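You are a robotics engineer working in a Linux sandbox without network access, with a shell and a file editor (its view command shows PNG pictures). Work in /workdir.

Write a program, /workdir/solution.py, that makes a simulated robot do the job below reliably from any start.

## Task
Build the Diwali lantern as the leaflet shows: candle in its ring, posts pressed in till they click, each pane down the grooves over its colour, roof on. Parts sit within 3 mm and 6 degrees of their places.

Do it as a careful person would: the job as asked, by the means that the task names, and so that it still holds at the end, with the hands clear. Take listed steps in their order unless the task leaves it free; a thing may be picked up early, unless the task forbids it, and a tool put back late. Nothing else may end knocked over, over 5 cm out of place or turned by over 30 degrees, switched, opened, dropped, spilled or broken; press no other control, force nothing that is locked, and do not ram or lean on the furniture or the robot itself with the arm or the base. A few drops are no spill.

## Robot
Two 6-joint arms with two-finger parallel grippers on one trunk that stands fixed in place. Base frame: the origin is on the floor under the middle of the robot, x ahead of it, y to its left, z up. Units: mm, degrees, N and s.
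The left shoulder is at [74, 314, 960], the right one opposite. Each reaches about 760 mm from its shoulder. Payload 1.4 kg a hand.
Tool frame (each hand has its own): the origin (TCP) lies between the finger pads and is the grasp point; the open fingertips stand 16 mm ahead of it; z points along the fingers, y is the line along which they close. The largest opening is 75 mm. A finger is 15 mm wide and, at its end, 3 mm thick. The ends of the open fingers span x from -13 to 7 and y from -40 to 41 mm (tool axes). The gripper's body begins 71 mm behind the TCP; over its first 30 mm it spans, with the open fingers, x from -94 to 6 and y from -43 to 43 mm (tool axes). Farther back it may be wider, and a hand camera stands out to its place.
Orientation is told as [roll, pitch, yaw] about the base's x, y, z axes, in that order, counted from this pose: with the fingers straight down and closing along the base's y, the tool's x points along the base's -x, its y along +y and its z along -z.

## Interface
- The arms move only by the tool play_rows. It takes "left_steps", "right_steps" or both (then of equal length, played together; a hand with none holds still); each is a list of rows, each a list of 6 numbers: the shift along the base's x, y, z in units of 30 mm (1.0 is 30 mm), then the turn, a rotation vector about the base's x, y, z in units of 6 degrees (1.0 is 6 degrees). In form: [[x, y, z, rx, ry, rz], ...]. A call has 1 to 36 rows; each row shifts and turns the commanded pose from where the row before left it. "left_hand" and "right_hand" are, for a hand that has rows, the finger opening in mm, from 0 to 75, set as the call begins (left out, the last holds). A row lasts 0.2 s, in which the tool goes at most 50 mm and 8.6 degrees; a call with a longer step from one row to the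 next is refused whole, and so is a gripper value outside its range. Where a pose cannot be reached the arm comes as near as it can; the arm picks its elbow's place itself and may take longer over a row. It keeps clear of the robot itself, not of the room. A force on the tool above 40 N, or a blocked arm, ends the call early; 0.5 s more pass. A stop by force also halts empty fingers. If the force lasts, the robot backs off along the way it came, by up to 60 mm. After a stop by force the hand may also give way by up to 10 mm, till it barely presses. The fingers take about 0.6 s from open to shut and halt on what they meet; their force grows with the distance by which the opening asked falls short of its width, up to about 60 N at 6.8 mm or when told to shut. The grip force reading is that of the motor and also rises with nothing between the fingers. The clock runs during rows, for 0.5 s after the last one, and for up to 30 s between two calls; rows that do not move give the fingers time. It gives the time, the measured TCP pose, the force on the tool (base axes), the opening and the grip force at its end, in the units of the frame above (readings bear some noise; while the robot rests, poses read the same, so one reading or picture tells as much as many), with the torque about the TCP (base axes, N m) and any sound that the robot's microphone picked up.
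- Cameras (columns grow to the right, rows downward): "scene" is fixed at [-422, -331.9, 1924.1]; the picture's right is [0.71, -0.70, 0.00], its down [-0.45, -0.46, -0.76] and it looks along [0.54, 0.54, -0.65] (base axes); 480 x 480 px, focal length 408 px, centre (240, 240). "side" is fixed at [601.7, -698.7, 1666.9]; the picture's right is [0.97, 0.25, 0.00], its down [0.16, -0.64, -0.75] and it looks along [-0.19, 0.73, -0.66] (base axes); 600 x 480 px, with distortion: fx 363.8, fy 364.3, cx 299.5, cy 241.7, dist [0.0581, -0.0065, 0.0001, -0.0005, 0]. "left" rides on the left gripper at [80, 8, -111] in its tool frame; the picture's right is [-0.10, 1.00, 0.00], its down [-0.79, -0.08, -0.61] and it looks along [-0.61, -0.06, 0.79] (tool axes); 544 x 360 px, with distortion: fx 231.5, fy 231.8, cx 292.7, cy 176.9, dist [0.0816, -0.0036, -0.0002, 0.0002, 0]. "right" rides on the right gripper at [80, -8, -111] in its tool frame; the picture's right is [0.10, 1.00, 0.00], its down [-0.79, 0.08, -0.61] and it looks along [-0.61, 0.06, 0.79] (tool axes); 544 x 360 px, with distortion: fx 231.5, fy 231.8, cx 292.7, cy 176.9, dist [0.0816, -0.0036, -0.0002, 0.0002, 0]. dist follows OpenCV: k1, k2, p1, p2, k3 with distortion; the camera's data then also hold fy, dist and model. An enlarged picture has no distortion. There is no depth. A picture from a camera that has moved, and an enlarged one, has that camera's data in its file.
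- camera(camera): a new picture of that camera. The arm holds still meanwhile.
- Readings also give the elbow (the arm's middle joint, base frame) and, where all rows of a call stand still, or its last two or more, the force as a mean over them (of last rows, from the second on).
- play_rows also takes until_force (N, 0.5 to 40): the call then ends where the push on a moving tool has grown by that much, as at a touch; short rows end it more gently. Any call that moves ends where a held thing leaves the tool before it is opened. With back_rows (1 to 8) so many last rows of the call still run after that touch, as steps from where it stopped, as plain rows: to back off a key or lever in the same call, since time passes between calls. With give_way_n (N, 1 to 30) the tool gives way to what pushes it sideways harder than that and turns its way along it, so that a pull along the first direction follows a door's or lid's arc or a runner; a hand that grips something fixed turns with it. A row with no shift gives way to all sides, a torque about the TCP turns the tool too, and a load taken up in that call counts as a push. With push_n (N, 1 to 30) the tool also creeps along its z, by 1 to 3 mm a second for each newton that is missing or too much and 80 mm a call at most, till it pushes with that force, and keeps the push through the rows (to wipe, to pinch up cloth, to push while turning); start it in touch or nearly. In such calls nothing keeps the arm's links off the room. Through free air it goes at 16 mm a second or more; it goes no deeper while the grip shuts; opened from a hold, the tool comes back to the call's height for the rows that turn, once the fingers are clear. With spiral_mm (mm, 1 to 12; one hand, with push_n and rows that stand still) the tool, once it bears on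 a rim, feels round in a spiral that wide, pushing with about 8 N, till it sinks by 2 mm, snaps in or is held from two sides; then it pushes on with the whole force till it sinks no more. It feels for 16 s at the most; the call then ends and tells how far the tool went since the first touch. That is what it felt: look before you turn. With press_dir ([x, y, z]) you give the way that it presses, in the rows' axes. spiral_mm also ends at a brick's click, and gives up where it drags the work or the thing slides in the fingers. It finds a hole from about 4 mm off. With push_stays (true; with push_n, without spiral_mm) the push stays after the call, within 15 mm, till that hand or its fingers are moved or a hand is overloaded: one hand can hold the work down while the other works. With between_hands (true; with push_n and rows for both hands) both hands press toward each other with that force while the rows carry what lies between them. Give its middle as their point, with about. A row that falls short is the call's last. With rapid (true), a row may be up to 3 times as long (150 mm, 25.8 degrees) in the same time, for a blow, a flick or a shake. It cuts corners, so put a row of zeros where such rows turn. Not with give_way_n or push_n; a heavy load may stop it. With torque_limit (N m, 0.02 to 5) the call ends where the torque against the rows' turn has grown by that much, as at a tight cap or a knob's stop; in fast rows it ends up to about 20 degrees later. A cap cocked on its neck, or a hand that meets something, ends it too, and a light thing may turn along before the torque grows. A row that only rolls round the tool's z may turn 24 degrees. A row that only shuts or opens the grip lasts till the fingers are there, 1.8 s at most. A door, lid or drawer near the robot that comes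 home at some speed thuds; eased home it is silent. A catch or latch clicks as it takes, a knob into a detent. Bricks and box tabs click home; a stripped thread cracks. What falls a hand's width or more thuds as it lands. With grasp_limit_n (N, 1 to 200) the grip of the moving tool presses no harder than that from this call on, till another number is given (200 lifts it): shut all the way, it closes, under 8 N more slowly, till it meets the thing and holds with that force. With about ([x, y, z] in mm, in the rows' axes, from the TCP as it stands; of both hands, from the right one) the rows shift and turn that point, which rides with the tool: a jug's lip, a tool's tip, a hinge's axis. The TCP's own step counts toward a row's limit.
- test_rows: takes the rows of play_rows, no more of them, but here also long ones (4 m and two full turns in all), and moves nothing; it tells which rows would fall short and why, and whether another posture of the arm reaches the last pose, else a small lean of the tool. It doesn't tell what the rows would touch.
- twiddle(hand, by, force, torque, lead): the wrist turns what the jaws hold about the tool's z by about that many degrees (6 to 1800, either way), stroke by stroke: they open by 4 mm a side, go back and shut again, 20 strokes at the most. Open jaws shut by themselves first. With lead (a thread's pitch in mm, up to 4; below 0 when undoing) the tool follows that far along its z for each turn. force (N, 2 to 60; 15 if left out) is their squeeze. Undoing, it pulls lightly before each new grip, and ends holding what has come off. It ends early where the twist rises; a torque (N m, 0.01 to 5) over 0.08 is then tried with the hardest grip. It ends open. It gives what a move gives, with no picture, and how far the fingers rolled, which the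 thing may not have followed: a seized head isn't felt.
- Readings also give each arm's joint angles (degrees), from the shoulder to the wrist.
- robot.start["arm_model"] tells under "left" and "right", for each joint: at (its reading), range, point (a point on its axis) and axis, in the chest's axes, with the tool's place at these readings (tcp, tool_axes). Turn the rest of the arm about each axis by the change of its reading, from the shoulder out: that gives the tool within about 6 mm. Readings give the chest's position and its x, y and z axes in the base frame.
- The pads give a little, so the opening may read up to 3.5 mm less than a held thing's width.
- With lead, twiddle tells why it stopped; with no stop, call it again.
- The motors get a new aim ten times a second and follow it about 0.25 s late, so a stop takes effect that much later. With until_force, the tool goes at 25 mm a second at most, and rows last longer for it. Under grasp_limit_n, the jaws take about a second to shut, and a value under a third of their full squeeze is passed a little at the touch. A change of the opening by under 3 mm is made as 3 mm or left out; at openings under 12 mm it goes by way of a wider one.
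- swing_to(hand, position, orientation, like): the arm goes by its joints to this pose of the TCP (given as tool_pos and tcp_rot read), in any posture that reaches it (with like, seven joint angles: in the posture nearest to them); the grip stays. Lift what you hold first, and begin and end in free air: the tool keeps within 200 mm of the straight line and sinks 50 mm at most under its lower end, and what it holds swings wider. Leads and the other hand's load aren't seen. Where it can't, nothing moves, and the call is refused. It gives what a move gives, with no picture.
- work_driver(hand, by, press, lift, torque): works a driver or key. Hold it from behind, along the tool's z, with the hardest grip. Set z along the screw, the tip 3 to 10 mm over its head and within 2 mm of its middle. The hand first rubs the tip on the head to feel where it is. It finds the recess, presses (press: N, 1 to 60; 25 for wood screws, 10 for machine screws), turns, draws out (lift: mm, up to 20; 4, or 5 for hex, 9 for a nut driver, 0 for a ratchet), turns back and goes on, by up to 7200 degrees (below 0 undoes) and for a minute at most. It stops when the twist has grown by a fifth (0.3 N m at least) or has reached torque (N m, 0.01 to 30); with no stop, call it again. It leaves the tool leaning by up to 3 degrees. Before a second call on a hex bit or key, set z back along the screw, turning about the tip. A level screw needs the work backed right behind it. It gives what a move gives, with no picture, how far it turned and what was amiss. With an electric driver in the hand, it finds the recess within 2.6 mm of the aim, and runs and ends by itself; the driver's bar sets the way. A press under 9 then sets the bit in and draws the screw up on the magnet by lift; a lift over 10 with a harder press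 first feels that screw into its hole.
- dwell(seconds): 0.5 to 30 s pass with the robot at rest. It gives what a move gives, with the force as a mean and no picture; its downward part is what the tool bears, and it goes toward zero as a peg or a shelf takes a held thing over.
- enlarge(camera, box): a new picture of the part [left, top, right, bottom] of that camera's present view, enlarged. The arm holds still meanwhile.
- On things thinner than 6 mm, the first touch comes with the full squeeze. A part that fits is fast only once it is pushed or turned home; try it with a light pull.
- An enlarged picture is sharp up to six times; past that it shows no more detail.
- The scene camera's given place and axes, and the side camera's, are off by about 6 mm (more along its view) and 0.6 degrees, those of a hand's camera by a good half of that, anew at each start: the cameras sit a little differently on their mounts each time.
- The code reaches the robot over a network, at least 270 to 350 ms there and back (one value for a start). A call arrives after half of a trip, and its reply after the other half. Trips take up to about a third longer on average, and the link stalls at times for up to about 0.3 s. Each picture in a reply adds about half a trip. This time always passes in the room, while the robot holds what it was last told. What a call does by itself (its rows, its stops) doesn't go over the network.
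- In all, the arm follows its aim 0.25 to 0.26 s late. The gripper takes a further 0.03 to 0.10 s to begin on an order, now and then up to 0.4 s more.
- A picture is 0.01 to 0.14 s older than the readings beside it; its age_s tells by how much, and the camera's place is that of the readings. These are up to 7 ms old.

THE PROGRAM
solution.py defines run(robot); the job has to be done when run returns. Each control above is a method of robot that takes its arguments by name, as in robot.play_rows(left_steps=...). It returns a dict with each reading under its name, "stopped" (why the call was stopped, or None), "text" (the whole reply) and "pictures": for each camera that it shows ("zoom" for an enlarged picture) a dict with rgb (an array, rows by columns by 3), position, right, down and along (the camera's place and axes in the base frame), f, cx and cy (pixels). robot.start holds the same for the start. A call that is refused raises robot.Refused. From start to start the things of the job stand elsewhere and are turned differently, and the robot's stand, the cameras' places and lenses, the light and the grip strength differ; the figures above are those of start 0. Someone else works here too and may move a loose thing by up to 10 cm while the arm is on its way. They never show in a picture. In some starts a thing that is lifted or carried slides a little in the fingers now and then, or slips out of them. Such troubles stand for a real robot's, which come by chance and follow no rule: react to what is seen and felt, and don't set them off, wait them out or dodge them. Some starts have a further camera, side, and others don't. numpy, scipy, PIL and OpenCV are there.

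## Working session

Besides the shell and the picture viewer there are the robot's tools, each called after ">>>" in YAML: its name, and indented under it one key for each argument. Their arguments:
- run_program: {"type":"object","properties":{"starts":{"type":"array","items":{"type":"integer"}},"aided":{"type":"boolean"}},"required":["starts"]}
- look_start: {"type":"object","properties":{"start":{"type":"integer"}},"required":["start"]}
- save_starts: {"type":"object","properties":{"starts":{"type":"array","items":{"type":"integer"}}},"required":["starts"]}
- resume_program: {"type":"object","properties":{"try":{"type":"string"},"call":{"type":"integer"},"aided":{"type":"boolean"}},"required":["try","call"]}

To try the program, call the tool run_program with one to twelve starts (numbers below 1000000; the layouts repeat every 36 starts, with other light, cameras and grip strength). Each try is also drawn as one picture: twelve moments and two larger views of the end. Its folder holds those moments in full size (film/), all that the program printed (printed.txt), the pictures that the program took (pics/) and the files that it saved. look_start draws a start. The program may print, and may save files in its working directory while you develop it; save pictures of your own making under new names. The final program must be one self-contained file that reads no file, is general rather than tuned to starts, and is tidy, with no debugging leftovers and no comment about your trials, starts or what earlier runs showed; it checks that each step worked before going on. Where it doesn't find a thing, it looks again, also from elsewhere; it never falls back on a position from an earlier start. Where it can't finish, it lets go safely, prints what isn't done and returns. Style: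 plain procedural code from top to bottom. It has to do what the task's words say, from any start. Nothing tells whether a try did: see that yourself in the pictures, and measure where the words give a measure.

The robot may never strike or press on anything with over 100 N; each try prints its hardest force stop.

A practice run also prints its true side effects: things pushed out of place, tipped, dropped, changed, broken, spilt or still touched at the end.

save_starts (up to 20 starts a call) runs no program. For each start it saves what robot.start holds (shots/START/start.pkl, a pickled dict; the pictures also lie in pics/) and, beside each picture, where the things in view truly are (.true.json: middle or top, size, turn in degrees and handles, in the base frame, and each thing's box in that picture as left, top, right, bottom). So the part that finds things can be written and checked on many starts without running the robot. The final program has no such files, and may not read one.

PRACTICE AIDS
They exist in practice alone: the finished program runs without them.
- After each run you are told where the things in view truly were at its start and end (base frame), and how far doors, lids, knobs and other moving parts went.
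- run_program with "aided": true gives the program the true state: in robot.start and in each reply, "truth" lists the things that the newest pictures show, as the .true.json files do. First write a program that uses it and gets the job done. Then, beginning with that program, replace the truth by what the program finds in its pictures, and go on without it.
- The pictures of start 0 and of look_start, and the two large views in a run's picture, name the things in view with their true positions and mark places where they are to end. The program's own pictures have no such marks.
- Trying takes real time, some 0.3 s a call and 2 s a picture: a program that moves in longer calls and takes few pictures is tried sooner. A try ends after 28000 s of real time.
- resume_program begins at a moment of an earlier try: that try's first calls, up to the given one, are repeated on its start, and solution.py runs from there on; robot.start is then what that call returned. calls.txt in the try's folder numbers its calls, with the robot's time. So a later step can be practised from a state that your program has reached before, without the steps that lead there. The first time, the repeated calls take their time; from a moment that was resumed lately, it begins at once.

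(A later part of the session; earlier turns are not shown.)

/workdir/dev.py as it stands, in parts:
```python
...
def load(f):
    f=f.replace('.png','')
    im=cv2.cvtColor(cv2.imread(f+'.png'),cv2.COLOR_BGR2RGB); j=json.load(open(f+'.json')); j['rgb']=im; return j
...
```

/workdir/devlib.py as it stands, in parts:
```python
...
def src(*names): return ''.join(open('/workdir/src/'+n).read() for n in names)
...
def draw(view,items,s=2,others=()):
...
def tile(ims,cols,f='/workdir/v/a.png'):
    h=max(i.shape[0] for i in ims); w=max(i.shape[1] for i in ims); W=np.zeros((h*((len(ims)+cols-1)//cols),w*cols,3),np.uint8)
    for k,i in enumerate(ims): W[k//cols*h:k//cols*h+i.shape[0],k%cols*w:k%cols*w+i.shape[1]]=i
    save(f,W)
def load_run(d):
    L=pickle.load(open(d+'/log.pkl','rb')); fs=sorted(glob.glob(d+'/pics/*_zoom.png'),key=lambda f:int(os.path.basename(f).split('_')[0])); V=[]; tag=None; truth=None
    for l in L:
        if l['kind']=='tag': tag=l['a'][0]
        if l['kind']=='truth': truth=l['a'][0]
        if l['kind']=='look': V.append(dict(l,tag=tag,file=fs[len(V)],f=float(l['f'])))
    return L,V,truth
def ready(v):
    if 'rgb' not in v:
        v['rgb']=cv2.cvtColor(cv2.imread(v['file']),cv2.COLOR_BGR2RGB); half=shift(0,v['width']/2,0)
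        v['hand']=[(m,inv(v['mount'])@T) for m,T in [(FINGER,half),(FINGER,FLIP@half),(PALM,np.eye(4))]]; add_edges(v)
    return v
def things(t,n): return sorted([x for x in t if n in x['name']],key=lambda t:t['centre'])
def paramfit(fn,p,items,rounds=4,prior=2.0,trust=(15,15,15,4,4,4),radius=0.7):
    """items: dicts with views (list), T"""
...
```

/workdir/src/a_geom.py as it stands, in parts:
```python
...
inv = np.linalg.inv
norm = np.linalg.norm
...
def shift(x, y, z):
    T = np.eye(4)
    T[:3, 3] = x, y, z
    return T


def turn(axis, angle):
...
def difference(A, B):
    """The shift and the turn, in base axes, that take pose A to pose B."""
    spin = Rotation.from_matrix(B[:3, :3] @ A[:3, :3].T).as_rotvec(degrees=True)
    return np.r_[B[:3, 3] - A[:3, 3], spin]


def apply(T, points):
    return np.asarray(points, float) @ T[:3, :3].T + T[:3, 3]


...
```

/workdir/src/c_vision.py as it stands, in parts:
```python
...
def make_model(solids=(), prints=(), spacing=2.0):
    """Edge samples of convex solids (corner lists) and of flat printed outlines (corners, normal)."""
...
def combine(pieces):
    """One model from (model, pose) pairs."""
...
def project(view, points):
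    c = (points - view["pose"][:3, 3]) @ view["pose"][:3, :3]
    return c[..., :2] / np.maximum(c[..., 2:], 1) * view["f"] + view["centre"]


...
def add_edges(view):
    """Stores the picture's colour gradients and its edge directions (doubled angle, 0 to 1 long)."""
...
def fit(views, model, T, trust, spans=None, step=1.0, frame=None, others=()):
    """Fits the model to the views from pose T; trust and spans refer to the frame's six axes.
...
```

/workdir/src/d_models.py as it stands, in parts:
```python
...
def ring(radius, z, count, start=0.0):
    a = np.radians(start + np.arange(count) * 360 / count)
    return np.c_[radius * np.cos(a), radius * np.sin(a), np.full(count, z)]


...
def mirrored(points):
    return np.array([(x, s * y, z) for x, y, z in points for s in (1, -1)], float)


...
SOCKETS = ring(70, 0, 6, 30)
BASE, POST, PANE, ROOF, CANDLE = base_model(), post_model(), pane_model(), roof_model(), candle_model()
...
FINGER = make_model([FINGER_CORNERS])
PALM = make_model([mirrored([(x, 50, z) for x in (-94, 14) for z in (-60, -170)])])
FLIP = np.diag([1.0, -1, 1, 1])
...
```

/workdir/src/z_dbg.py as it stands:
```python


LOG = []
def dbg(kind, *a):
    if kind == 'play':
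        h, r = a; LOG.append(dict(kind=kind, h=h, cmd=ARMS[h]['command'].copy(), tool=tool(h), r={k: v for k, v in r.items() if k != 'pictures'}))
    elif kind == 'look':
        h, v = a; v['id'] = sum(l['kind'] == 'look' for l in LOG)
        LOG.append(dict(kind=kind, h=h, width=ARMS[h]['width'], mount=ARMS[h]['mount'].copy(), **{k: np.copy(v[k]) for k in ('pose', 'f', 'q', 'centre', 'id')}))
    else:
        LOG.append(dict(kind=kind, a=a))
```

View /workdir/v/a.png

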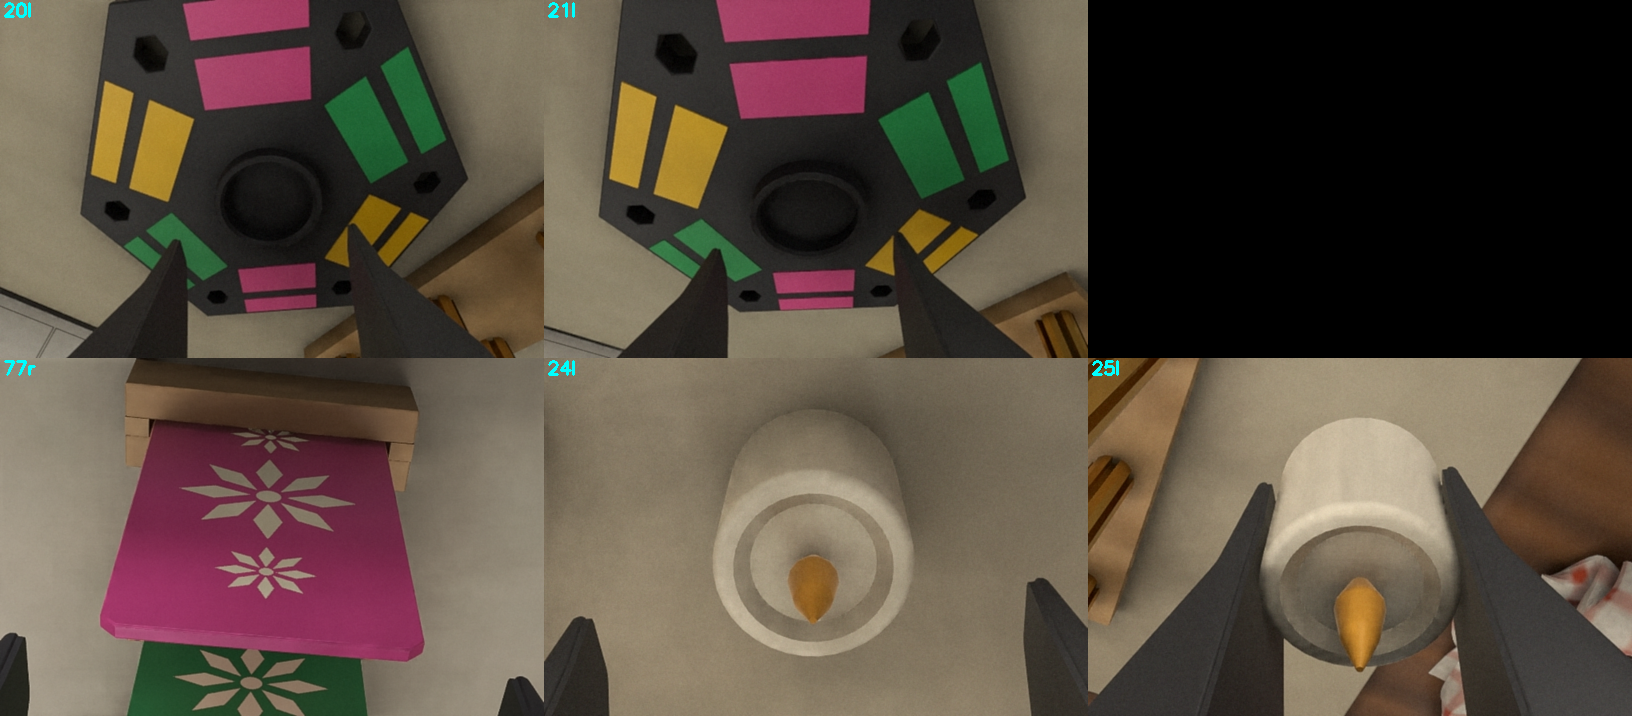

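```bash
cd /workdir && python - <<'E'
import pickle,numpy as np
np.set_printoptions(precision=1,suppress=True,linewidth=200)
exec(open('src/a_geom.py').read())
for s in (25,29,4):
    L=pickle.load(open(f'runs/020_start{s}/log.pkl','rb')); n=0
    for l in L:
        if l['kind'] in('play','look'): n+=1
        if l['kind']=='play' and 48<=n<=51:
            print(s,n,l['cmd'][:3,3],difference(l['tool'],l['cmd']),l['r'][l['h']+'_moment'])
            if n==49 and s==25: print(l['r']['text'])
E
```

```text
25 48 [526.2 132.5 776.1] [ 1.   6.6 -9.6  0.4  1.2  3.1] [0.09, 0.08, 0.0]
25 49 [439.7  40.7 787.9] [-32.  -33.    0.6  -6.4   7.2  -0.7] [0.14, -0.11, 0.18]
time_s: 88.0
left_tool_pos: [475.2, 76.2, 785.2]
left_tcp_rot: [-1.2, -15.0, 49.1]
left_ft_force: [6.2, 4.5, -0.3]
left_moment: [0.14, -0.11, 0.18]
left_grip_width: 46.7
left_grasp_force: 35.3
left_joint angles: [28.3, 51.8, 0.0, 73.5, 50.1, 104.4, 76.7]
left_elbow: [259.9, 192.0, 1123.1]
right_tool_pos: [301.7, -430.9, 1005.3]
right_tcp_rot: [-1.6, -13.1, -21.6]
right_ft_force: [1.0, 0.0, -0.3]
right_moment: [0.01, -0.02, 0.03]
right_grip_width: 74.9
right_grasp_force: 0.0
right_joint angles: [-27.3, -1.8, 0.0, 99.8, 68.8, 90.3, -5.6]
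right_elbow: [70.1, -304.9, 1224.0]
left joints allow a turn about the tool's z of: [200.0, -40.0]
chest position: [0.1, 0.1, 960.2]
chest axes: [[1.0, 0.0, -0.0001], [0.0, 1.0, -0.0001], [0.0001, 0.0001, 1.0]]
25 50 [478.8  73.3 791.1] [ 4.2 -2.9  4.  -1.  -0.3  2.2] [-0.06, -0.06, 0.07]
25 51 [478.8  73.3 791.1] [ 1.4 -1.7  3.4 -0.6  0.3  2. ] [-0.02, -0.03, 0.0]
29 48 [282.8  73.  779.3] [ 0.4 12.3 -3.7 -0.3  2.9  1.8] [0.1, -0.09, 0.01]
29 49 [339.7  13.8 778.7] [ 38.5 -27.3  -5.3  -9.8  -4.9  -0.8] [0.28, -0.1, 0.41]
29 50 [299.7  53.1 781.9] [-0.1  9.9 -2.4 -0.7  3.3  1.9] [0.0, 0.07, 0.07]
29 51 [299.7  53.1 781.9] [ 3.  12.2 -3.1 -0.4  2.8  2.1] [0.03, -0.05, 0.02]
4 48 [486.5  24.3 776.1] [ -4.   30.5 -10.9   1.    5.4   7. ] [0.02, -0.03, 0.01]
4 49 [376.4  25.6 783.4] [-23.4  30.8  -1.8   3.    8.6   3.3] [-0.11, 0.04, 0.5]
4 50 [396.2  18.5 783.2] [-5.5 24.9 -2.3  0.8  5.3  6.1] [-0.08, 0.0, 0.04]
4 51 [396.2  18.5 783.2] [-5.  25.1 -2.4  0.8  5.2  6.3] [-0.02, -0.06, 0.01]
```

```bash
cd /workdir && cat > t46.py <<'E'
exec(open('devlib.py').read()); exec(src('a_geom.py','b_arm.py','c_vision.py','d_models.py','e_find.py','g_plan.py','z_dbg.py'))
ims=[]
for r in ('020_start13','020_start27','020_start4'):
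    L,V,truth=load_run('runs/'+r); M=[l['a'] for l in L if l['kind']=='measure' and l['a'][0]=='candle'][-2:]
    for a in M:
        v=ready(V[a[1]]); c=project(v,apply(a[2],(0,0,28))); rad=v['f']*42/norm(a[2][:3,3]-v['pose'][:3,3]); s=300/rad
        im=draw(v,[(CANDLE,a[2])],s); im=cv2.getRectSubPix(im,(600,600),tuple((c*s).tolist())); ims.append(im)
tile(ims[::2]+ims[1::2],3)
E
python t46.py
```

```text
(no output)
```

View /workdir/v/a.png

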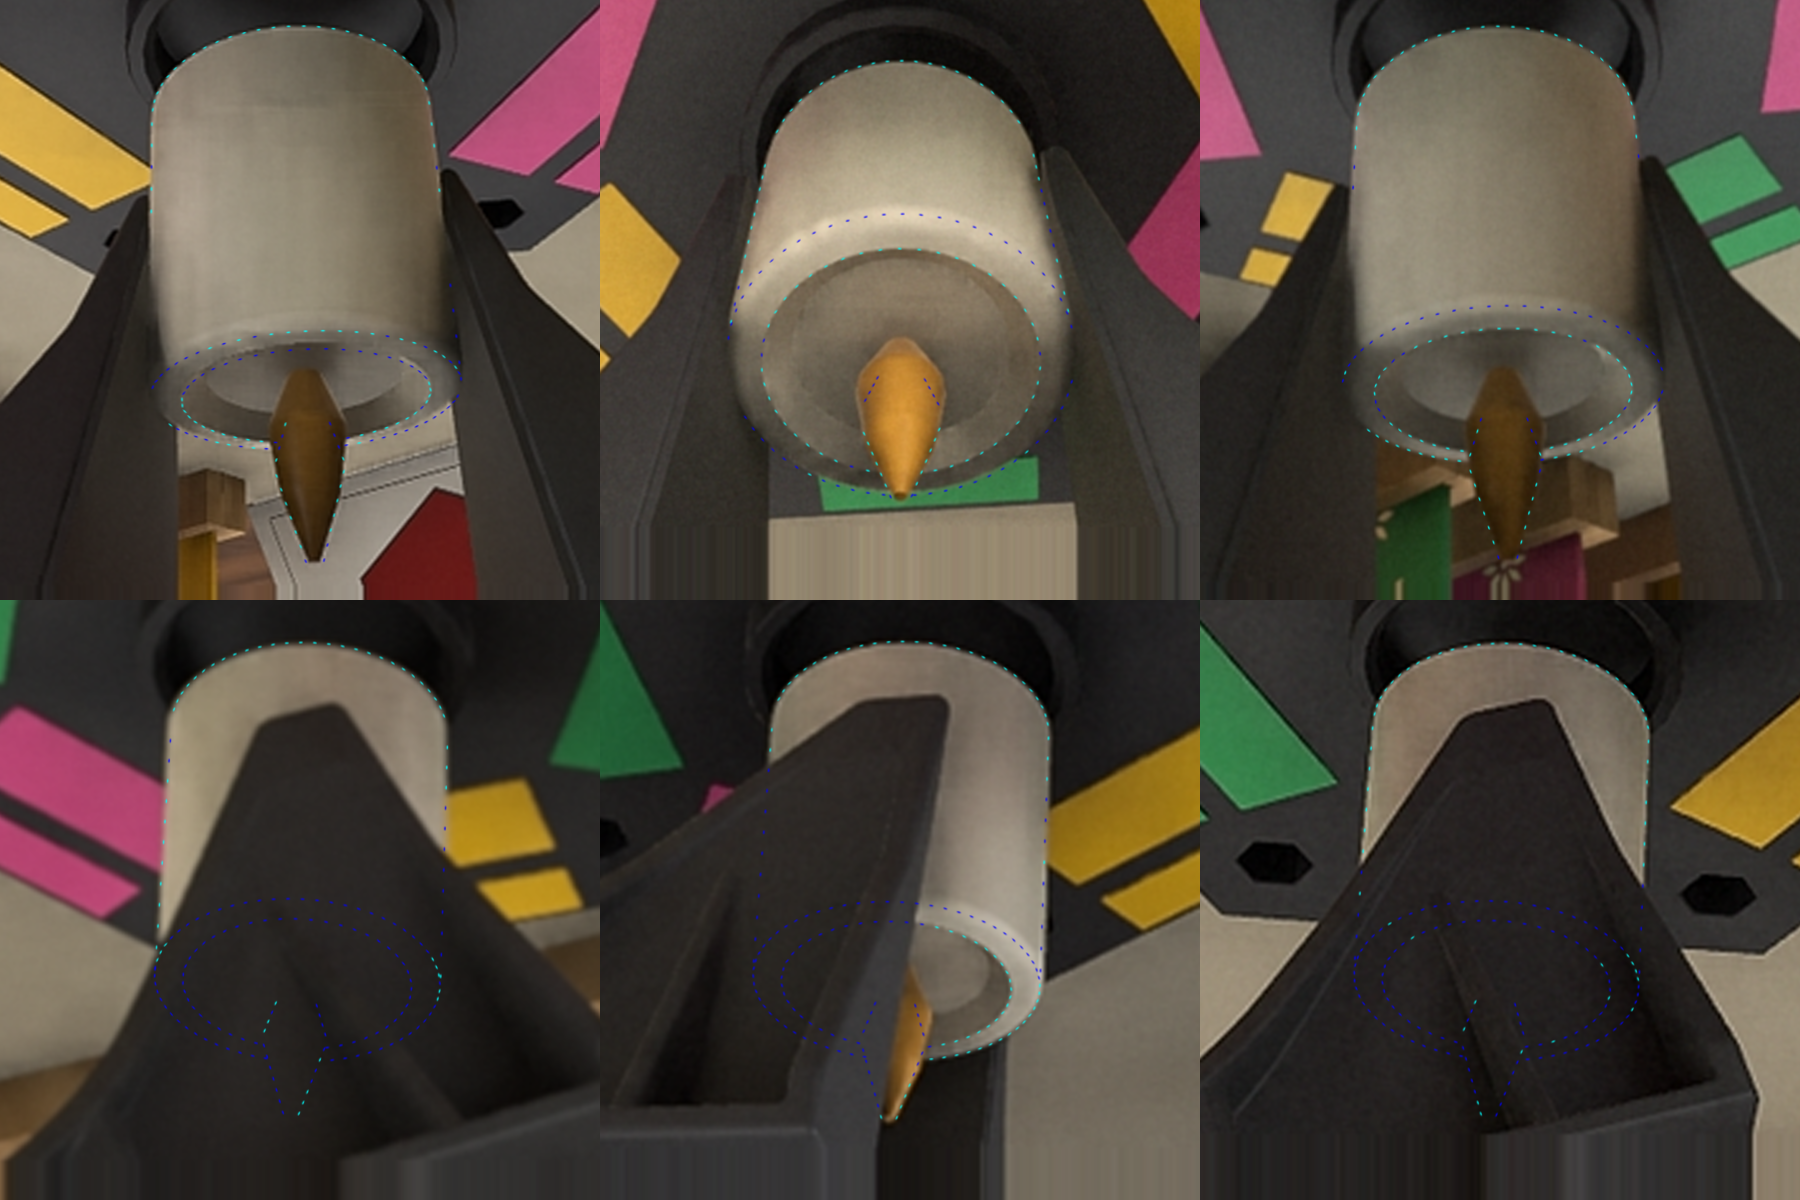

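```bash
cd /workdir && python - <<'E'
s=open('devlib.py').read()
s=s.replace("V=[]; tag=None; truth=None\n    for l in L:\n","V=[]; tag=None; truth=None; last={}\n    for l in L:\n        if l['kind']=='play': last[l['h']]=(l['tool'],l['r'][l['h']+'_grip_width'])\n")
s=s.replace("V.append(dict(l,tag=tag,","V.append(dict(l,other=last.get('left' if l['h']=='right' else 'right'),tag=tag,")
s=s.replace("(PALM,np.eye(4))]]; add_edges(v)","(PALM,np.eye(4))]]; add_edges(v)\n        if v.get('other'): half=shift(0,v['other'][1]/2,0); v['hand']+=[(m,inv(v['pose'])@v['other'][0]@T) for m,T in [(FINGER,half),(FINGER,FLIP@half),(PALM,np.eye(4))]]")
s=s.replace("def things(t,n)","""def pairs(kind,runs,every=1):
    out=[]
    for r in runs:
      for d in sorted(glob.glob('runs/'+r+'*')):
        L,V,truth=load_run(d); M=[l['a'] for l in L if l['kind']=='measure']
        todo=[(a,b) for a,b in zip(M[::2],M[1::2]) if a[0]==kind and min(a[5],b[5])>.5 and b[4]>.4][::every]
        for a,b in todo:
            out.append(dict(run=d,ids=(a[1],b[1]),views=[dict(ready(dict(V[m[1]])),pose=inv(m[3])@V[m[1]]['pose']) for m in (a,b)],T=inv(a[3])@a[2],T0=inv(a[3])@a[2]))
            for v in out[-1]['views']: del v['field']
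    return out
def things(t,n)""")
open('devlib.py','w').write(s)
E
cat > t47.py <<'E'
exec(open('devlib.py').read()); exec(src('a_geom.py','b_arm.py','c_vision.py','d_models.py','e_find.py','g_plan.py','z_dbg.py'))
np.set_printoptions(precision=2,suppress=True,linewidth=200)
I=pairs('candle',['017','018','019','020'],2); print(len(I))
def cm(r,h,f,ri,zi,fr,fz,tr,tz):
    a=np.radians([0,18,36,54,72,90])
    body=np.vstack([ring(r,0,32)]+[ring(r-f+f*np.cos(t),h-f+f*np.sin(t),32) for t in a])
    flame=np.vstack([ring(2.5,44,24),ring(fr,fz,24),ring(tr,tz,24)])
    return make_model([body,flame],[(ring(ri,zi,24),(0,0,1))])
p=paramfit(cm,dict(r=19,h=41.7,f=3,ri=15.1,zi=41.8,fr=4.2,fz=50,tr=.8,tz=62),I,4)
for it in I: print(it['run'][5:],difference(it['T0'],it['T']),'%.2f'%it['share'])
E
python t47.py
```

```text
18
r=19.16 h=41.42 f=3.10 ri=15.03 zi=41.06 fr=4.32 fz=49.44 tr=0.50 tz=61.92 share 0.73
r=19.17 h=41.32 f=2.93 ri=15.03 zi=41.06 fr=4.38 fz=49.26 tr=0.46 tz=61.90 share 0.83
r=19.18 h=41.25 f=2.83 ri=15.03 zi=41.06 fr=4.42 fz=49.14 tr=0.44 tz=61.90 share 0.83
r=19.19 h=41.20 f=2.75 ri=15.03 zi=41.06 fr=4.45 fz=49.02 tr=0.44 tz=61.90 share 0.82
sd [0.04 0.38 0.75 2.   2.   0.17 0.52 0.61 1.91]
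017_start0 [-0.44 -0.28  0.91  0.25 -0.1  -0.82] 0.87
018_start0 [-0.51 -0.34  0.87 -0.07  0.24 -1.07] 0.83
019_start0 [-0.14 -0.19  1.01  1.28 -1.41  0.43] 0.82
019_start0 [-0.19 -0.22  0.93  0.86 -1.14 -0.2 ] 0.82
019_start0 [-0.16 -0.14  0.9   1.11 -1.2  -0.32] 0.82
019_start0 [-0.61 -0.45  0.86 -0.33  0.51 -1.3 ] 0.80
020_start13 [-0.42 -0.02  0.98 -0.14 -1.4   0.05] 0.79
020_start13 [-0.38 -0.02  0.95 -0.04 -1.47  0.62] 0.77
020_start13 [-0.48  0.02  0.95  0.01 -1.21  0.62] 0.79
020_start15 [ 0.7  -0.19  0.81 -0.25 -0.11  1.34] 0.75
020_start15 [ 0.86 -0.18  0.85 -0.24 -0.4   0.37] 0.76
020_start25 [ 0.47 -0.28  0.81 -0.17  0.08 -1.08] 0.81
020_start27 [ 0.07  0.06  0.63 -0.   -0.29  0.68] 0.86
020_start27 [ 0.06  0.1   0.64  0.04 -0.19 -0.85] 0.88
020_start4 [ 0.45 -0.4   1.16  0.15  0.61  2.08] 0.84
020_start4 [ 0.56 -0.27  1.16  0.32  0.47  1.5 ] 0.87
020_start4 [ 0.57 -0.42  1.18  0.11  0.33  1.45] 0.88
020_start4 [ 0.61 -0.26  1.16  0.42  0.34  2.03] 0.87
```

```bash
cd /workdir && cat > t47.py <<'E'
exec(open('devlib.py').read()); exec(src('a_geom.py','b_arm.py','c_vision.py','d_models.py','e_find.py','g_plan.py','z_dbg.py'))
np.set_printoptions(precision=2,suppress=True,linewidth=200)
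def report(I,M):
    for it in I:
        o=[]
        for v in it['views']:
            T,s,c=fit([v],M,it['T'],[3,3,3,2,2,2],None,.6,others=it.get('others',())); o.append('%s %.2f'%(difference(it['T'],T)[:3]@it['T'][:3,:3],s))
        print(it['run'][5:],difference(it['T0'],it['T'])[:3]@it['T'][:3,:3],'%.2f'%it['share'],*o)
if sys.argv[1]=='c':
    I=pairs('candle',['017','018','019','020'],2); print(len(I))
    def cm(r,h,f,ri,fr,fz,tr,tz):
        a=np.radians([0,18,36,54,72,90])
        body=np.vstack([ring(r,0,32)]+[ring(r-f+f*np.cos(t),h-f+f*np.sin(t),32) for t in a])
        flame=np.vstack([ring(2.5,44,24),ring(fr,fz,24),ring(tr,tz,24)])
        return make_model([body,flame],[(ring(ri,h,24),(0,0,1))])
    p=paramfit(cm,dict(r=19.1,h=41.3,f=2.8,ri=15.1,fr=4.4,fz=49,tr=.5,tz=62),I,5); report(I,cm(**p))
if sys.argv[1]=='p':
    I=pairs('pane',['019','020_start4'],2); print(len(I))
    frame=combine([(POST,shift(*s)) for s in SOCKETS])
    for it in I: it['others']=[(frame,np.eye(4))]
    def pm(half,H,c,th,across,up,apart,middle,small,p0,p1,pw):
        sheet = mirrored([(x, y, z) for x in (-th, th) for y, z in ((half - c, 0), (half, c), (half, H-c), (half - c, H))])
        petal = np.array([(0, p0, 0), (0, p1, pw), (0, 1, 0), (0, p1, -pw)])
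        return make_model([sheet], [(apply(turn("x", 45 * k), petal) * (0, size * across, size * up) + (th * face, 0, z), (face, 0, 0))
                                for size, z in ((small, middle - apart), (1, middle), (small, middle + apart)) for k in range(8) for face in (1, -1)], 4)
    p=paramfit(lambda **k:pm(**dict(k,small=k['small']/20,p0=k['p0']/20,p1=k['p1']/20,pw=k['pw']/20)),dict(half=28.35,H=108,c=3,th=1.5,across=20.25,up=20.3,apart=32.85,middle=53.1,small=10.4,p0=2.8,p1=11.6,pw=3.2),I,5)
    report(I,pm(**dict(p,small=p['small']/20,p0=p['p0']/20,p1=p['p1']/20,pw=p['pw']/20)))
E
python t47.py c & python t47.py p > v/p.txt; wait; cat v/p.txt
```

```text
18
r=19.17 h=41.00 f=2.31 ri=15.05 fr=4.52 fz=48.59 tr=0.45 tz=61.98 share 0.83
r=19.18 h=40.98 f=2.31 ri=15.07 fr=4.63 fz=48.22 tr=0.44 tz=61.98 share 0.83
r=19.18 h=40.98 f=2.32 ri=15.07 fr=4.47 fz=48.59 tr=0.46 tz=61.99 share 0.78
r=19.18 h=40.98 f=2.32 ri=15.07 fr=4.60 fz=48.21 tr=0.46 tz=61.99 share 0.84
r=19.19 h=40.98 f=2.34 ri=15.06 fr=4.47 fz=48.56 tr=0.47 tz=61.99 share 0.77
sd [0.04 0.09 0.21 0.06 0.18 0.59 0.59 1.92]
017_start0 [-0.64 -0.06  0.92] 0.79 [ 0.11  0.04 -0.06] 0.83 [ 0.34 -0.83  0.72] 0.95
018_start0 [-0.63 -0.06  0.91] 0.80 [ 0.06  0.04 -0.02] 0.86 [ 0.23 -0.73  0.56] 0.89
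019_start0 [-0.22 -0.07  1.01] 0.77 [ 0.1   0.06 -0.05] 0.81 [ 0.23 -0.74  0.56] 0.93
019_start0 [-0.22 -0.1   0.97] 0.79 [ 0.07  0.05 -0.03] 0.83 [ 0.26 -0.84  0.58] 0.93
019_start0 [-0.2  -0.04  0.92] 0.80 [ 0.06  0.05 -0.02] 0.84 [ 0.28 -0.89  0.6 ] 0.93
019_start0 [-0.65 -0.09  0.89] 0.76 [ 0.07  0.05 -0.02] 0.79 [ 0.16 -0.9   0.56] 0.93
020_start13 [-0.41 -0.03  0.93] 0.74 [ 0.35  0.06 -0.19] 0.76 [ 0.01 -1.02  0.75] 0.88
020_start13 [-0.36 -0.    0.9 ] 0.74 [ 0.24  0.   -0.15] 0.80 [-0.02 -1.44  1.06] 0.90
020_start13 [-0.4   0.02  0.91] 0.74 [ 0.31  0.03 -0.17] 0.76 [-0.08 -0.84  0.51] 0.91
020_start15 [-0.66  0.38  0.85] 0.73 [0.01 0.03 0.02] 0.75 [-0.14 -1.04  0.68] 0.85
020_start15 [-0.75  0.38  0.89] 0.72 [0.06 0.01 0.  ] 0.74 [-0.19 -0.95  0.64] 0.87
020_start25 [-0.59 -0.03  0.84] 0.76 [-0.04  0.02  0.06] 0.82 [ 0.25 -0.58  0.5 ] 0.85
020_start27 [0.01 0.07 0.59] 0.82 [-0.01  0.04  0.02] 0.86 [ 0.12 -0.52  0.44] 0.90
020_start27 [-0.02  0.1   0.61] 0.82 [-0.01  0.03  0.01] 0.86 [ 0.1  -0.27  0.14] 0.90
020_start4 [-0.72 -0.02  1.1 ] 0.79 [ 0.1   0.01 -0.11] 0.80 [-0.12  0.55 -0.42] 0.95
020_start4 [-0.68 -0.18  1.1 ] 0.79 [ 0.09  0.01 -0.11] 0.80 [-0.07  0.42 -0.28] 1.00
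020_start4 [-0.75 -0.07  1.13] 0.79 [ 0.11  0.01 -0.13] 0.79 [-0.09  0.36 -0.25] 1.00
020_start4 [-0.7  -0.22  1.14] 0.77 [ 0.12  0.02 -0.14] 0.79 [-0.12  0.42 -0.31] 0.98
14
half=28.28 H=107.78 c=2.89 th=1.58 across=20.32 up=20.33 apart=32.64 middle=53.28 small=10.40 p0=2.71 p1=11.51 pw=3.10 share 0.75
half=28.23 H=107.46 c=2.81 th=1.63 across=20.31 up=20.30 apart=32.51 middle=53.27 small=10.41 p0=2.67 p1=11.49 pw=3.08 share 0.79
half=28.16 H=107.22 c=2.73 th=1.68 across=20.27 up=20.27 apart=32.43 middle=53.23 small=10.41 p0=2.67 p1=11.50 pw=3.07 share 0.81
half=28.13 H=107.07 c=2.69 th=1.70 across=20.27 up=20.26 apart=32.40 middle=53.18 small=10.40 p0=2.66 p1=11.50 pw=3.07 share 0.82
half=28.12 H=106.98 c=2.68 th=1.72 across=20.29 up=20.26 apart=32.38 middle=53.15 small=10.40 p0=2.66 p1=11.49 pw=3.07 share 0.82
sd [0.06 0.16 0.16 0.06 0.2  0.19 0.04 0.12 0.1  0.18 0.18 0.06]
019_start0 [-1.87 -0.17  0.8 ] 0.78 [ 0.23  0.05 -0.21] 0.93 [-0.42  0.23  0.27] 0.56
019_start0 [-1.54 -0.06  1.49] 0.75 [ 0.12  0.   -0.11] 0.86 [-0.13  0.04  0.08] 0.61
019_start0 [-1.36 -0.06  1.41] 0.76 [-0.03 -0.    0.07] 0.86 [-0.24  0.03 -0.01] 0.58
019_start0 [-1.34 -0.16  0.58] 0.88 [-0.16  0.09  0.18] 0.95 [0.47 0.39 0.41] 0.77
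019_start0 [-1.2  -0.16  0.49] 0.85 [-0.29  0.09  0.3 ] 0.95 [0.22 0.25 0.27] 0.75
019_start0 [-1.9  -0.1   0.97] 0.77 [ 0.25  0.03 -0.28] 0.95 [-0.46  0.11  0.29] 0.54
020_start4 [-1.11 -0.12  1.19] 0.89 [-0.03 -0.    0.1 ] 0.89 [0. 0. 0.] 0.00
020_start4 [-1.26 -0.1   1.57] 0.76 [ 0.13  0.01 -0.27] 0.93 [-0.06 -0.22  0.19] 0.55
020_start4 [-1.42 -0.06  0.95] 0.79 [-0.16 -0.02  0.2 ] 0.94 [1.12 0.41 0.6 ] 0.57
020_start4 [-1.54 -0.09  1.08] 0.78 [-0.06 -0.01  0.08] 0.91 [1.21 0.36 0.73] 0.56
020_start4 [-1.18 -0.1   1.11] 0.75 [ 0.02  0.01 -0.04] 0.94 [-0.39  0.07  0.09] 0.47
020_start4 [-1.03 -0.11  0.87] 0.90 [-0.01  0.    0.04] 0.92 [-0.39 -0.37  0.43] 0.70
020_start4 [-1.04 -0.11  0.9 ] 0.90 [-0.06 -0.01  0.12] 0.91 [-0.11 -0.52  0.52] 0.79
020_start4 [-1.19 -0.12  1.1 ] 0.91 [-0.07 -0.01  0.14] 0.92 [-0.39  0.01 -0.07] 0.82
```

```bash
cd /workdir && ls && wc -l src/* p3.py && cat mk.sh && cat src/a_geom.py src/b_arm.py
```

```text
basefit.py
dev.py
devlib.py
kin.py
lay.py
lib0.py
lib1.py
lib2.py
mk.sh
mont.py
p1.py
p2.py
p3.py
pics
runs
shots
show.py
solution.py
src
start0
t1.py
t10.py
t11.py
t12.py
t13.py
t14.py
t15.py
t16.py
t17.py
t18.py
t19.py
t2.py
t20.py
t21.py
t22.py
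t23.py
t24.py
t25.py
t26.py
t27.py
t28.py
t29.py
t3.py
t30.py
t31.py
t32.py
t33.py
t34.py
t4.py
t40.py
t41.py
t42.py
t43.py
t44.py
t45.py
t46.py
t47.py
t5.py
t6.py
t7.py
t8.py
t9.py
v
   71 src/a_geom.py
  166 src/b_arm.py
  196 src/c_vision.py
   95 src/d_models.py
  138 src/e_find.py
   42 src/f_calib.py
  125 src/g_plan.py
  258 src/h_handle.py
   44 src/i_survey.py
   11 src/z_dbg.py
   38 p3.py
 1184 total
#!/bin/bash
cd /workdir; cat src/a_geom.py src/b_arm.py src/c_vision.py src/d_models.py src/e_find.py src/f_calib.py src/g_plan.py src/h_handle.py src/i_survey.py ${1:-p3.py} src/z_dbg.py > solution.py; python -c "import solution" && wc -l solution.py
"""Builds the Diwali lantern: candle, six posts, six panes, roof.

Lengths are in mm and angles in degrees. A pose is a 4 x 4 matrix. Parts are measured by
fitting their edges to the hand cameras' pictures, always beside the place they go to.
"""
import itertools

import cv2
import numpy as np
from scipy.optimize import least_squares
from scipy.spatial import ConvexHull
from scipy.spatial.transform import Rotation
from scipy.special import ndtr

inv = np.linalg.inv
norm = np.linalg.norm


# ---------------------------------------------------------------- poses

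def shift(x, y, z):
    T = np.eye(4)
    T[:3, 3] = x, y, z
    return T


def turn(axis, angle):
    i, j = {"x": (1, 2), "y": (2, 0), "z": (0, 1)}[axis]
    T = np.eye(4)
    T[i, i] = T[j, j] = np.cos(np.radians(angle))
    T[j, i] = np.sin(np.radians(angle))
    T[i, j] = -T[j, i]
    return T


def pose_of(x):
    """Pose(s) from [shift, rotation vector]."""
    x = np.asarray(x, float)
    T = np.zeros(x.shape[:-1] + (4, 4))
    T[..., :3, :3] = Rotation.from_rotvec(x[..., 3:], degrees=True).as_matrix()
    T[..., :3, 3] = x[..., :3]
    T[..., 3, 3] = 1
    return T


def difference(A, B):
    """The shift and the turn, in base axes, that take pose A to pose B."""
    spin = Rotation.from_matrix(B[:3, :3] @ A[:3, :3].T).as_rotvec(degrees=True)
    return np.r_[B[:3, 3] - A[:3, 3], spin]


def apply(T, points):
    return np.asarray(points, float) @ T[:3, :3].T + T[:3, 3]


def yaw_of(T):
    return np.degrees(np.arctan2(T[1, 0], T[0, 0]))


def lean_of(T):
    return np.degrees(np.arccos(np.clip(T[2, 2], -1, 1)))


def standing(x, y, z, yaw=0):
    return shift(x, y, z) @ turn("z", yaw)


def wrap(angle, period=360):
    return (angle + period / 2) % period - period / 2


# ---------------------------------------------------------------- arms

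HANDS = {"left": 1, "right": -1}
OTHER = {"left": "right", "right": "left"}
DOWN = np.diag([-1.0, 1, -1, 1])
STIFFNESS = np.array([1.3, 1.3, 1.3, 0.24, 0.2, 0.2])       # N m per degree
FRICTION = np.array([0.2, 0.55, 0.35, 0.25, 0.25, 0.25])    # degrees by which a moving joint trails
RUN_UP = np.array([1.1, 1.8, 1.6, 1.4, 1.4, 1.4])           # degrees that surely take up friction and play
ARMS = {}


def forward(hand, q):
    return (shift(60, 300 * HANDS[hand], 960) @ turn("z", q[0]) @ shift(20, 0, 0) @ turn("y", q[1])
            @ shift(0, 0, 264) @ turn("y", q[2]) @ shift(245, 0, 60) @ turn("y", q[3]) @ shift(74, 0, 0)
            @ turn("z", q[4]) @ turn("x", q[5]) @ shift(166.3, 0, -44) @ turn("y", 90))


def inverse(hand, T):
    """Heading, shoulder, elbow, wrist pitch, yaw and roll; out of reach, the arm comes out stretched."""
    wrist = apply(T, [-44, 0, -166.3]) - [60, 300 * HANDS[hand], 960]
    heading = np.degrees(np.arctan2(wrist[1], wrist[0]))
    M = turn("z", -heading) @ T @ turn("y", -90)
    pitch, yaw = np.degrees([np.arctan2(-M[2, 0], M[0, 0]), np.arcsin(np.clip(M[1, 0], -1, 1))])
    N = turn("z", -yaw) @ turn("y", -pitch) @ M
    x = np.hypot(wrist[0], wrist[1]) - 20 - 74 * np.cos(np.radians(pitch))
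    z = wrist[2] + 74 * np.sin(np.radians(pitch))
    span = np.hypot(x, z)
    shoulder = np.arctan2(x, z) - np.arccos(np.clip((264 ** 2 + span ** 2 - 245 ** 2 - 60 ** 2) / (528 * span), -1, 1))
    forearm = np.degrees(np.arctan2(264 * np.cos(shoulder) - z, x - 264 * np.sin(shoulder)) + np.arctan2(60, 245))
    shoulder = np.degrees(shoulder)
    return np.array([heading, shoulder, forearm - shoulder, pitch - forearm, yaw, np.degrees(np.arctan2(N[2, 1], N[1, 1]))])


def joints_for(hand, T):
    return inverse(hand, T) - ARMS[hand]["offset"]


def margin(hand, T):
    """How many degrees the joints keep from the ends of their usable ranges at this pose."""
    q = joints_for(hand, T)
    return min((inverse(hand, T)[2] + 62) / 2, (q[2] + 62) / 2, 50 - q[2], q[1] + 40, *([84, 80, 110] - abs(q[3:])))


def tool(hand):
    return forward(hand, ARMS[hand]["q"] + ARMS[hand]["offset"])


def pointing(heading, tilt):
    """Fingers down, turned to a heading and tilted out along it."""
    return turn("z", heading) @ turn("y", -tilt) @ DOWN


def bearing(hand, point):
    return np.degrees(np.arctan2(point[1] - 300 * HANDS[hand], point[0] - 60))


def pose_in(reply, hand):
    T = shift(*reply[hand + "_tool_pos"])
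    T[:3, :3] = Rotation.from_euler("xyz", reply[hand + "_tcp_rot"], degrees=True).as_matrix()
    return T @ DOWN


def take_readings(reply):
    for hand, arm in ARMS.items():
        arm["q"] = inverse(hand, pose_in(reply, hand))
        arm["width"] = reply[hand + "_grip_width"]


def wake(robot):
    for hand, side in HANDS.items():
        mount = shift(80.5, 7.9 * side, -110.6) @ turn("z", 90 + 5.6 * side) @ turn("x", -37.74)
        ARMS[hand] = {"command": pose_in(robot.start, hand), "offset": np.zeros(6), "bias": np.zeros(6),
                      "sense": np.zeros(6), "mount": mount, "white": np.ones(3), "load": None}
    take_readings(robot.start)


def play(robot, hand, commands, stride=35, **options):
    """Sends the arm through these commanded poses. Returns the last reply, with all that was heard."""
    arm = ARMS[hand]
    rows, poses, heard = [], [arm["command"]], ""
    for T in commands:
        start, move = poses[-1], difference(poses[-1], T)
        count = int(np.ceil(max(norm(move[:3]) / stride, norm(move[3:]) / 7, 1e-3)))
        for k in range(1, count + 1):
            rows.append((move / count / [30, 30, 30, 6, 6, 6]).tolist())
            poses.append(shift(*start[:3, 3]) @ pose_of(move * k / count) @ shift(*-start[:3, 3]) @ start)
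    for k in range(0, len(rows), 36):
        reply = robot.play_rows(**{hand + "_steps": rows[k:k + 36]}, **options)
        take_readings(reply)
        cut_short = reply["stopped"] or "out of reach" in reply["text"]
        arm["command"] = pose_in(reply, hand) if cut_short else poses[min(k + 36, len(rows))]
        heard += "".join(line for line in reply["text"].splitlines() if line.startswith("heard"))
        dbg("play", hand, reply)  #DBG
        if cut_short:
            break
    return dict(reply, heard=heard, stopped=reply["stopped"] or ("out of reach" if cut_short else None))


def glide(robot, hand, path, stride=35, push=0, steady=False, **options):
    """Follows a path of joint angles, leading each joint by its friction; push is a downward force.

    If steady, the joints start out with just the lead that they have now."""
    arm = ARMS[hand]
    last, commands = arm["q"], []
    bias = inverse(hand, arm["command"]) - last - arm["sense"] * FRICTION if steady else arm["bias"]
    for q in path:
        arm["sense"] = np.where(abs(q - last) > 0.15, np.sign(q - last), arm["sense"])
        last = np.where(abs(q - last) > 0.15, q, last)
        lead = bias + arm["sense"] * FRICTION
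        if push:
            rise = [forward(hand, q + d)[2, 3] - forward(hand, q)[2, 3] for d in 0.01 * np.eye(6)]
            lead = lead - push * np.degrees(rise) / 10 / STIFFNESS
        commands.append(forward(hand, q + lead))
    return play(robot, hand, commands, stride, **options)


def between(hand, A, B, stride):
    """Poses on the way from A to B, which runs round the arm's foot as far as their bearings differ."""
    foot = shift(60, 300 * HANDS[hand], 0)
    a, b = bearing(hand, A[:3, 3]), bearing(hand, B[:3, 3])
    whole = difference(A, B)
    count = int(np.ceil(max(norm(whole[:3]) / stride, norm(whole[3:]) / 6, 1e-3)))
    A, B = turn("z", -a) @ inv(foot) @ A, turn("z", -b) @ inv(foot) @ B
    move, at = difference(A, B), shift(*A[:3, 3])
    return [foot @ turn("z", a + (b - a) * s) @ at @ pose_of(move * s) @ inv(at) @ A for s in np.arange(1, count + 1) / count]


def move(robot, hand, poses, stride=30, **options):
    """Moves through these poses, with a short halt at each corner."""
    path, last = [], tool(hand)
    for T in poses:
        path += path[-1:] + [joints_for(hand, P) for P in between(hand, last, T, stride)]
        last = T
    return glide(robot, hand, path, 45, **options)


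def land(robot, hand, T, drop=12, free=True, **options):
    """Comes straight down on T by drop, after a run-up that moves each joint the same way every time.

    In free air, what the arm misses by teaches it how far to lead its joints."""
    arm = ARMS[hand]
    goal = joints_for(hand, T)
    fall = goal - joints_for(hand, shift(0, 0, drop) @ T)
    still = abs(fall) < np.minimum(1.0, 12 / drop)
    fall[still] = 0
    top = goal - fall * (1 + 10 / drop) - still * RUN_UP
    count = int(np.ceil(drop / 7))
    path = [top, top, (top + goal - fall) / 2] + [goal - fall * (1 - k / count) for k in range(count + 1)] + [goal]
    reply = glide(robot, hand, path, 25, **options)
    dbg("land", hand, drop, free, difference(T, tool(hand)), arm["q"] - goal, arm["bias"].copy(), still * 1, goal, fall)  #DBG
    if free and not reply["stopped"]:
        aside = joints_for(hand, shift(0, 0, tool(hand)[2, 3] - T[2, 3]) @ T) - arm["q"]
        arm["bias"] += np.clip(0.45 * aside + 0.15 * (goal - arm["q"]), -0.5, 0.5)
    return reply


def sink(robot, hand, depth, stride=5):
    """Goes on straight down from where a landing has come to rest."""
    depths = np.linspace(0, depth, int(np.ceil(depth / stride)) + 1)[1:]
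    return glide(robot, hand, [joints_for(hand, shift(0, 0, -d) @ tool(hand)) for d in depths], 25, steady=True)


def set_fingers(robot, hand, opening, **options):
    return play(robot, hand, [ARMS[hand]["command"]] * 5, **{hand + "_hand": opening}, **options)
```

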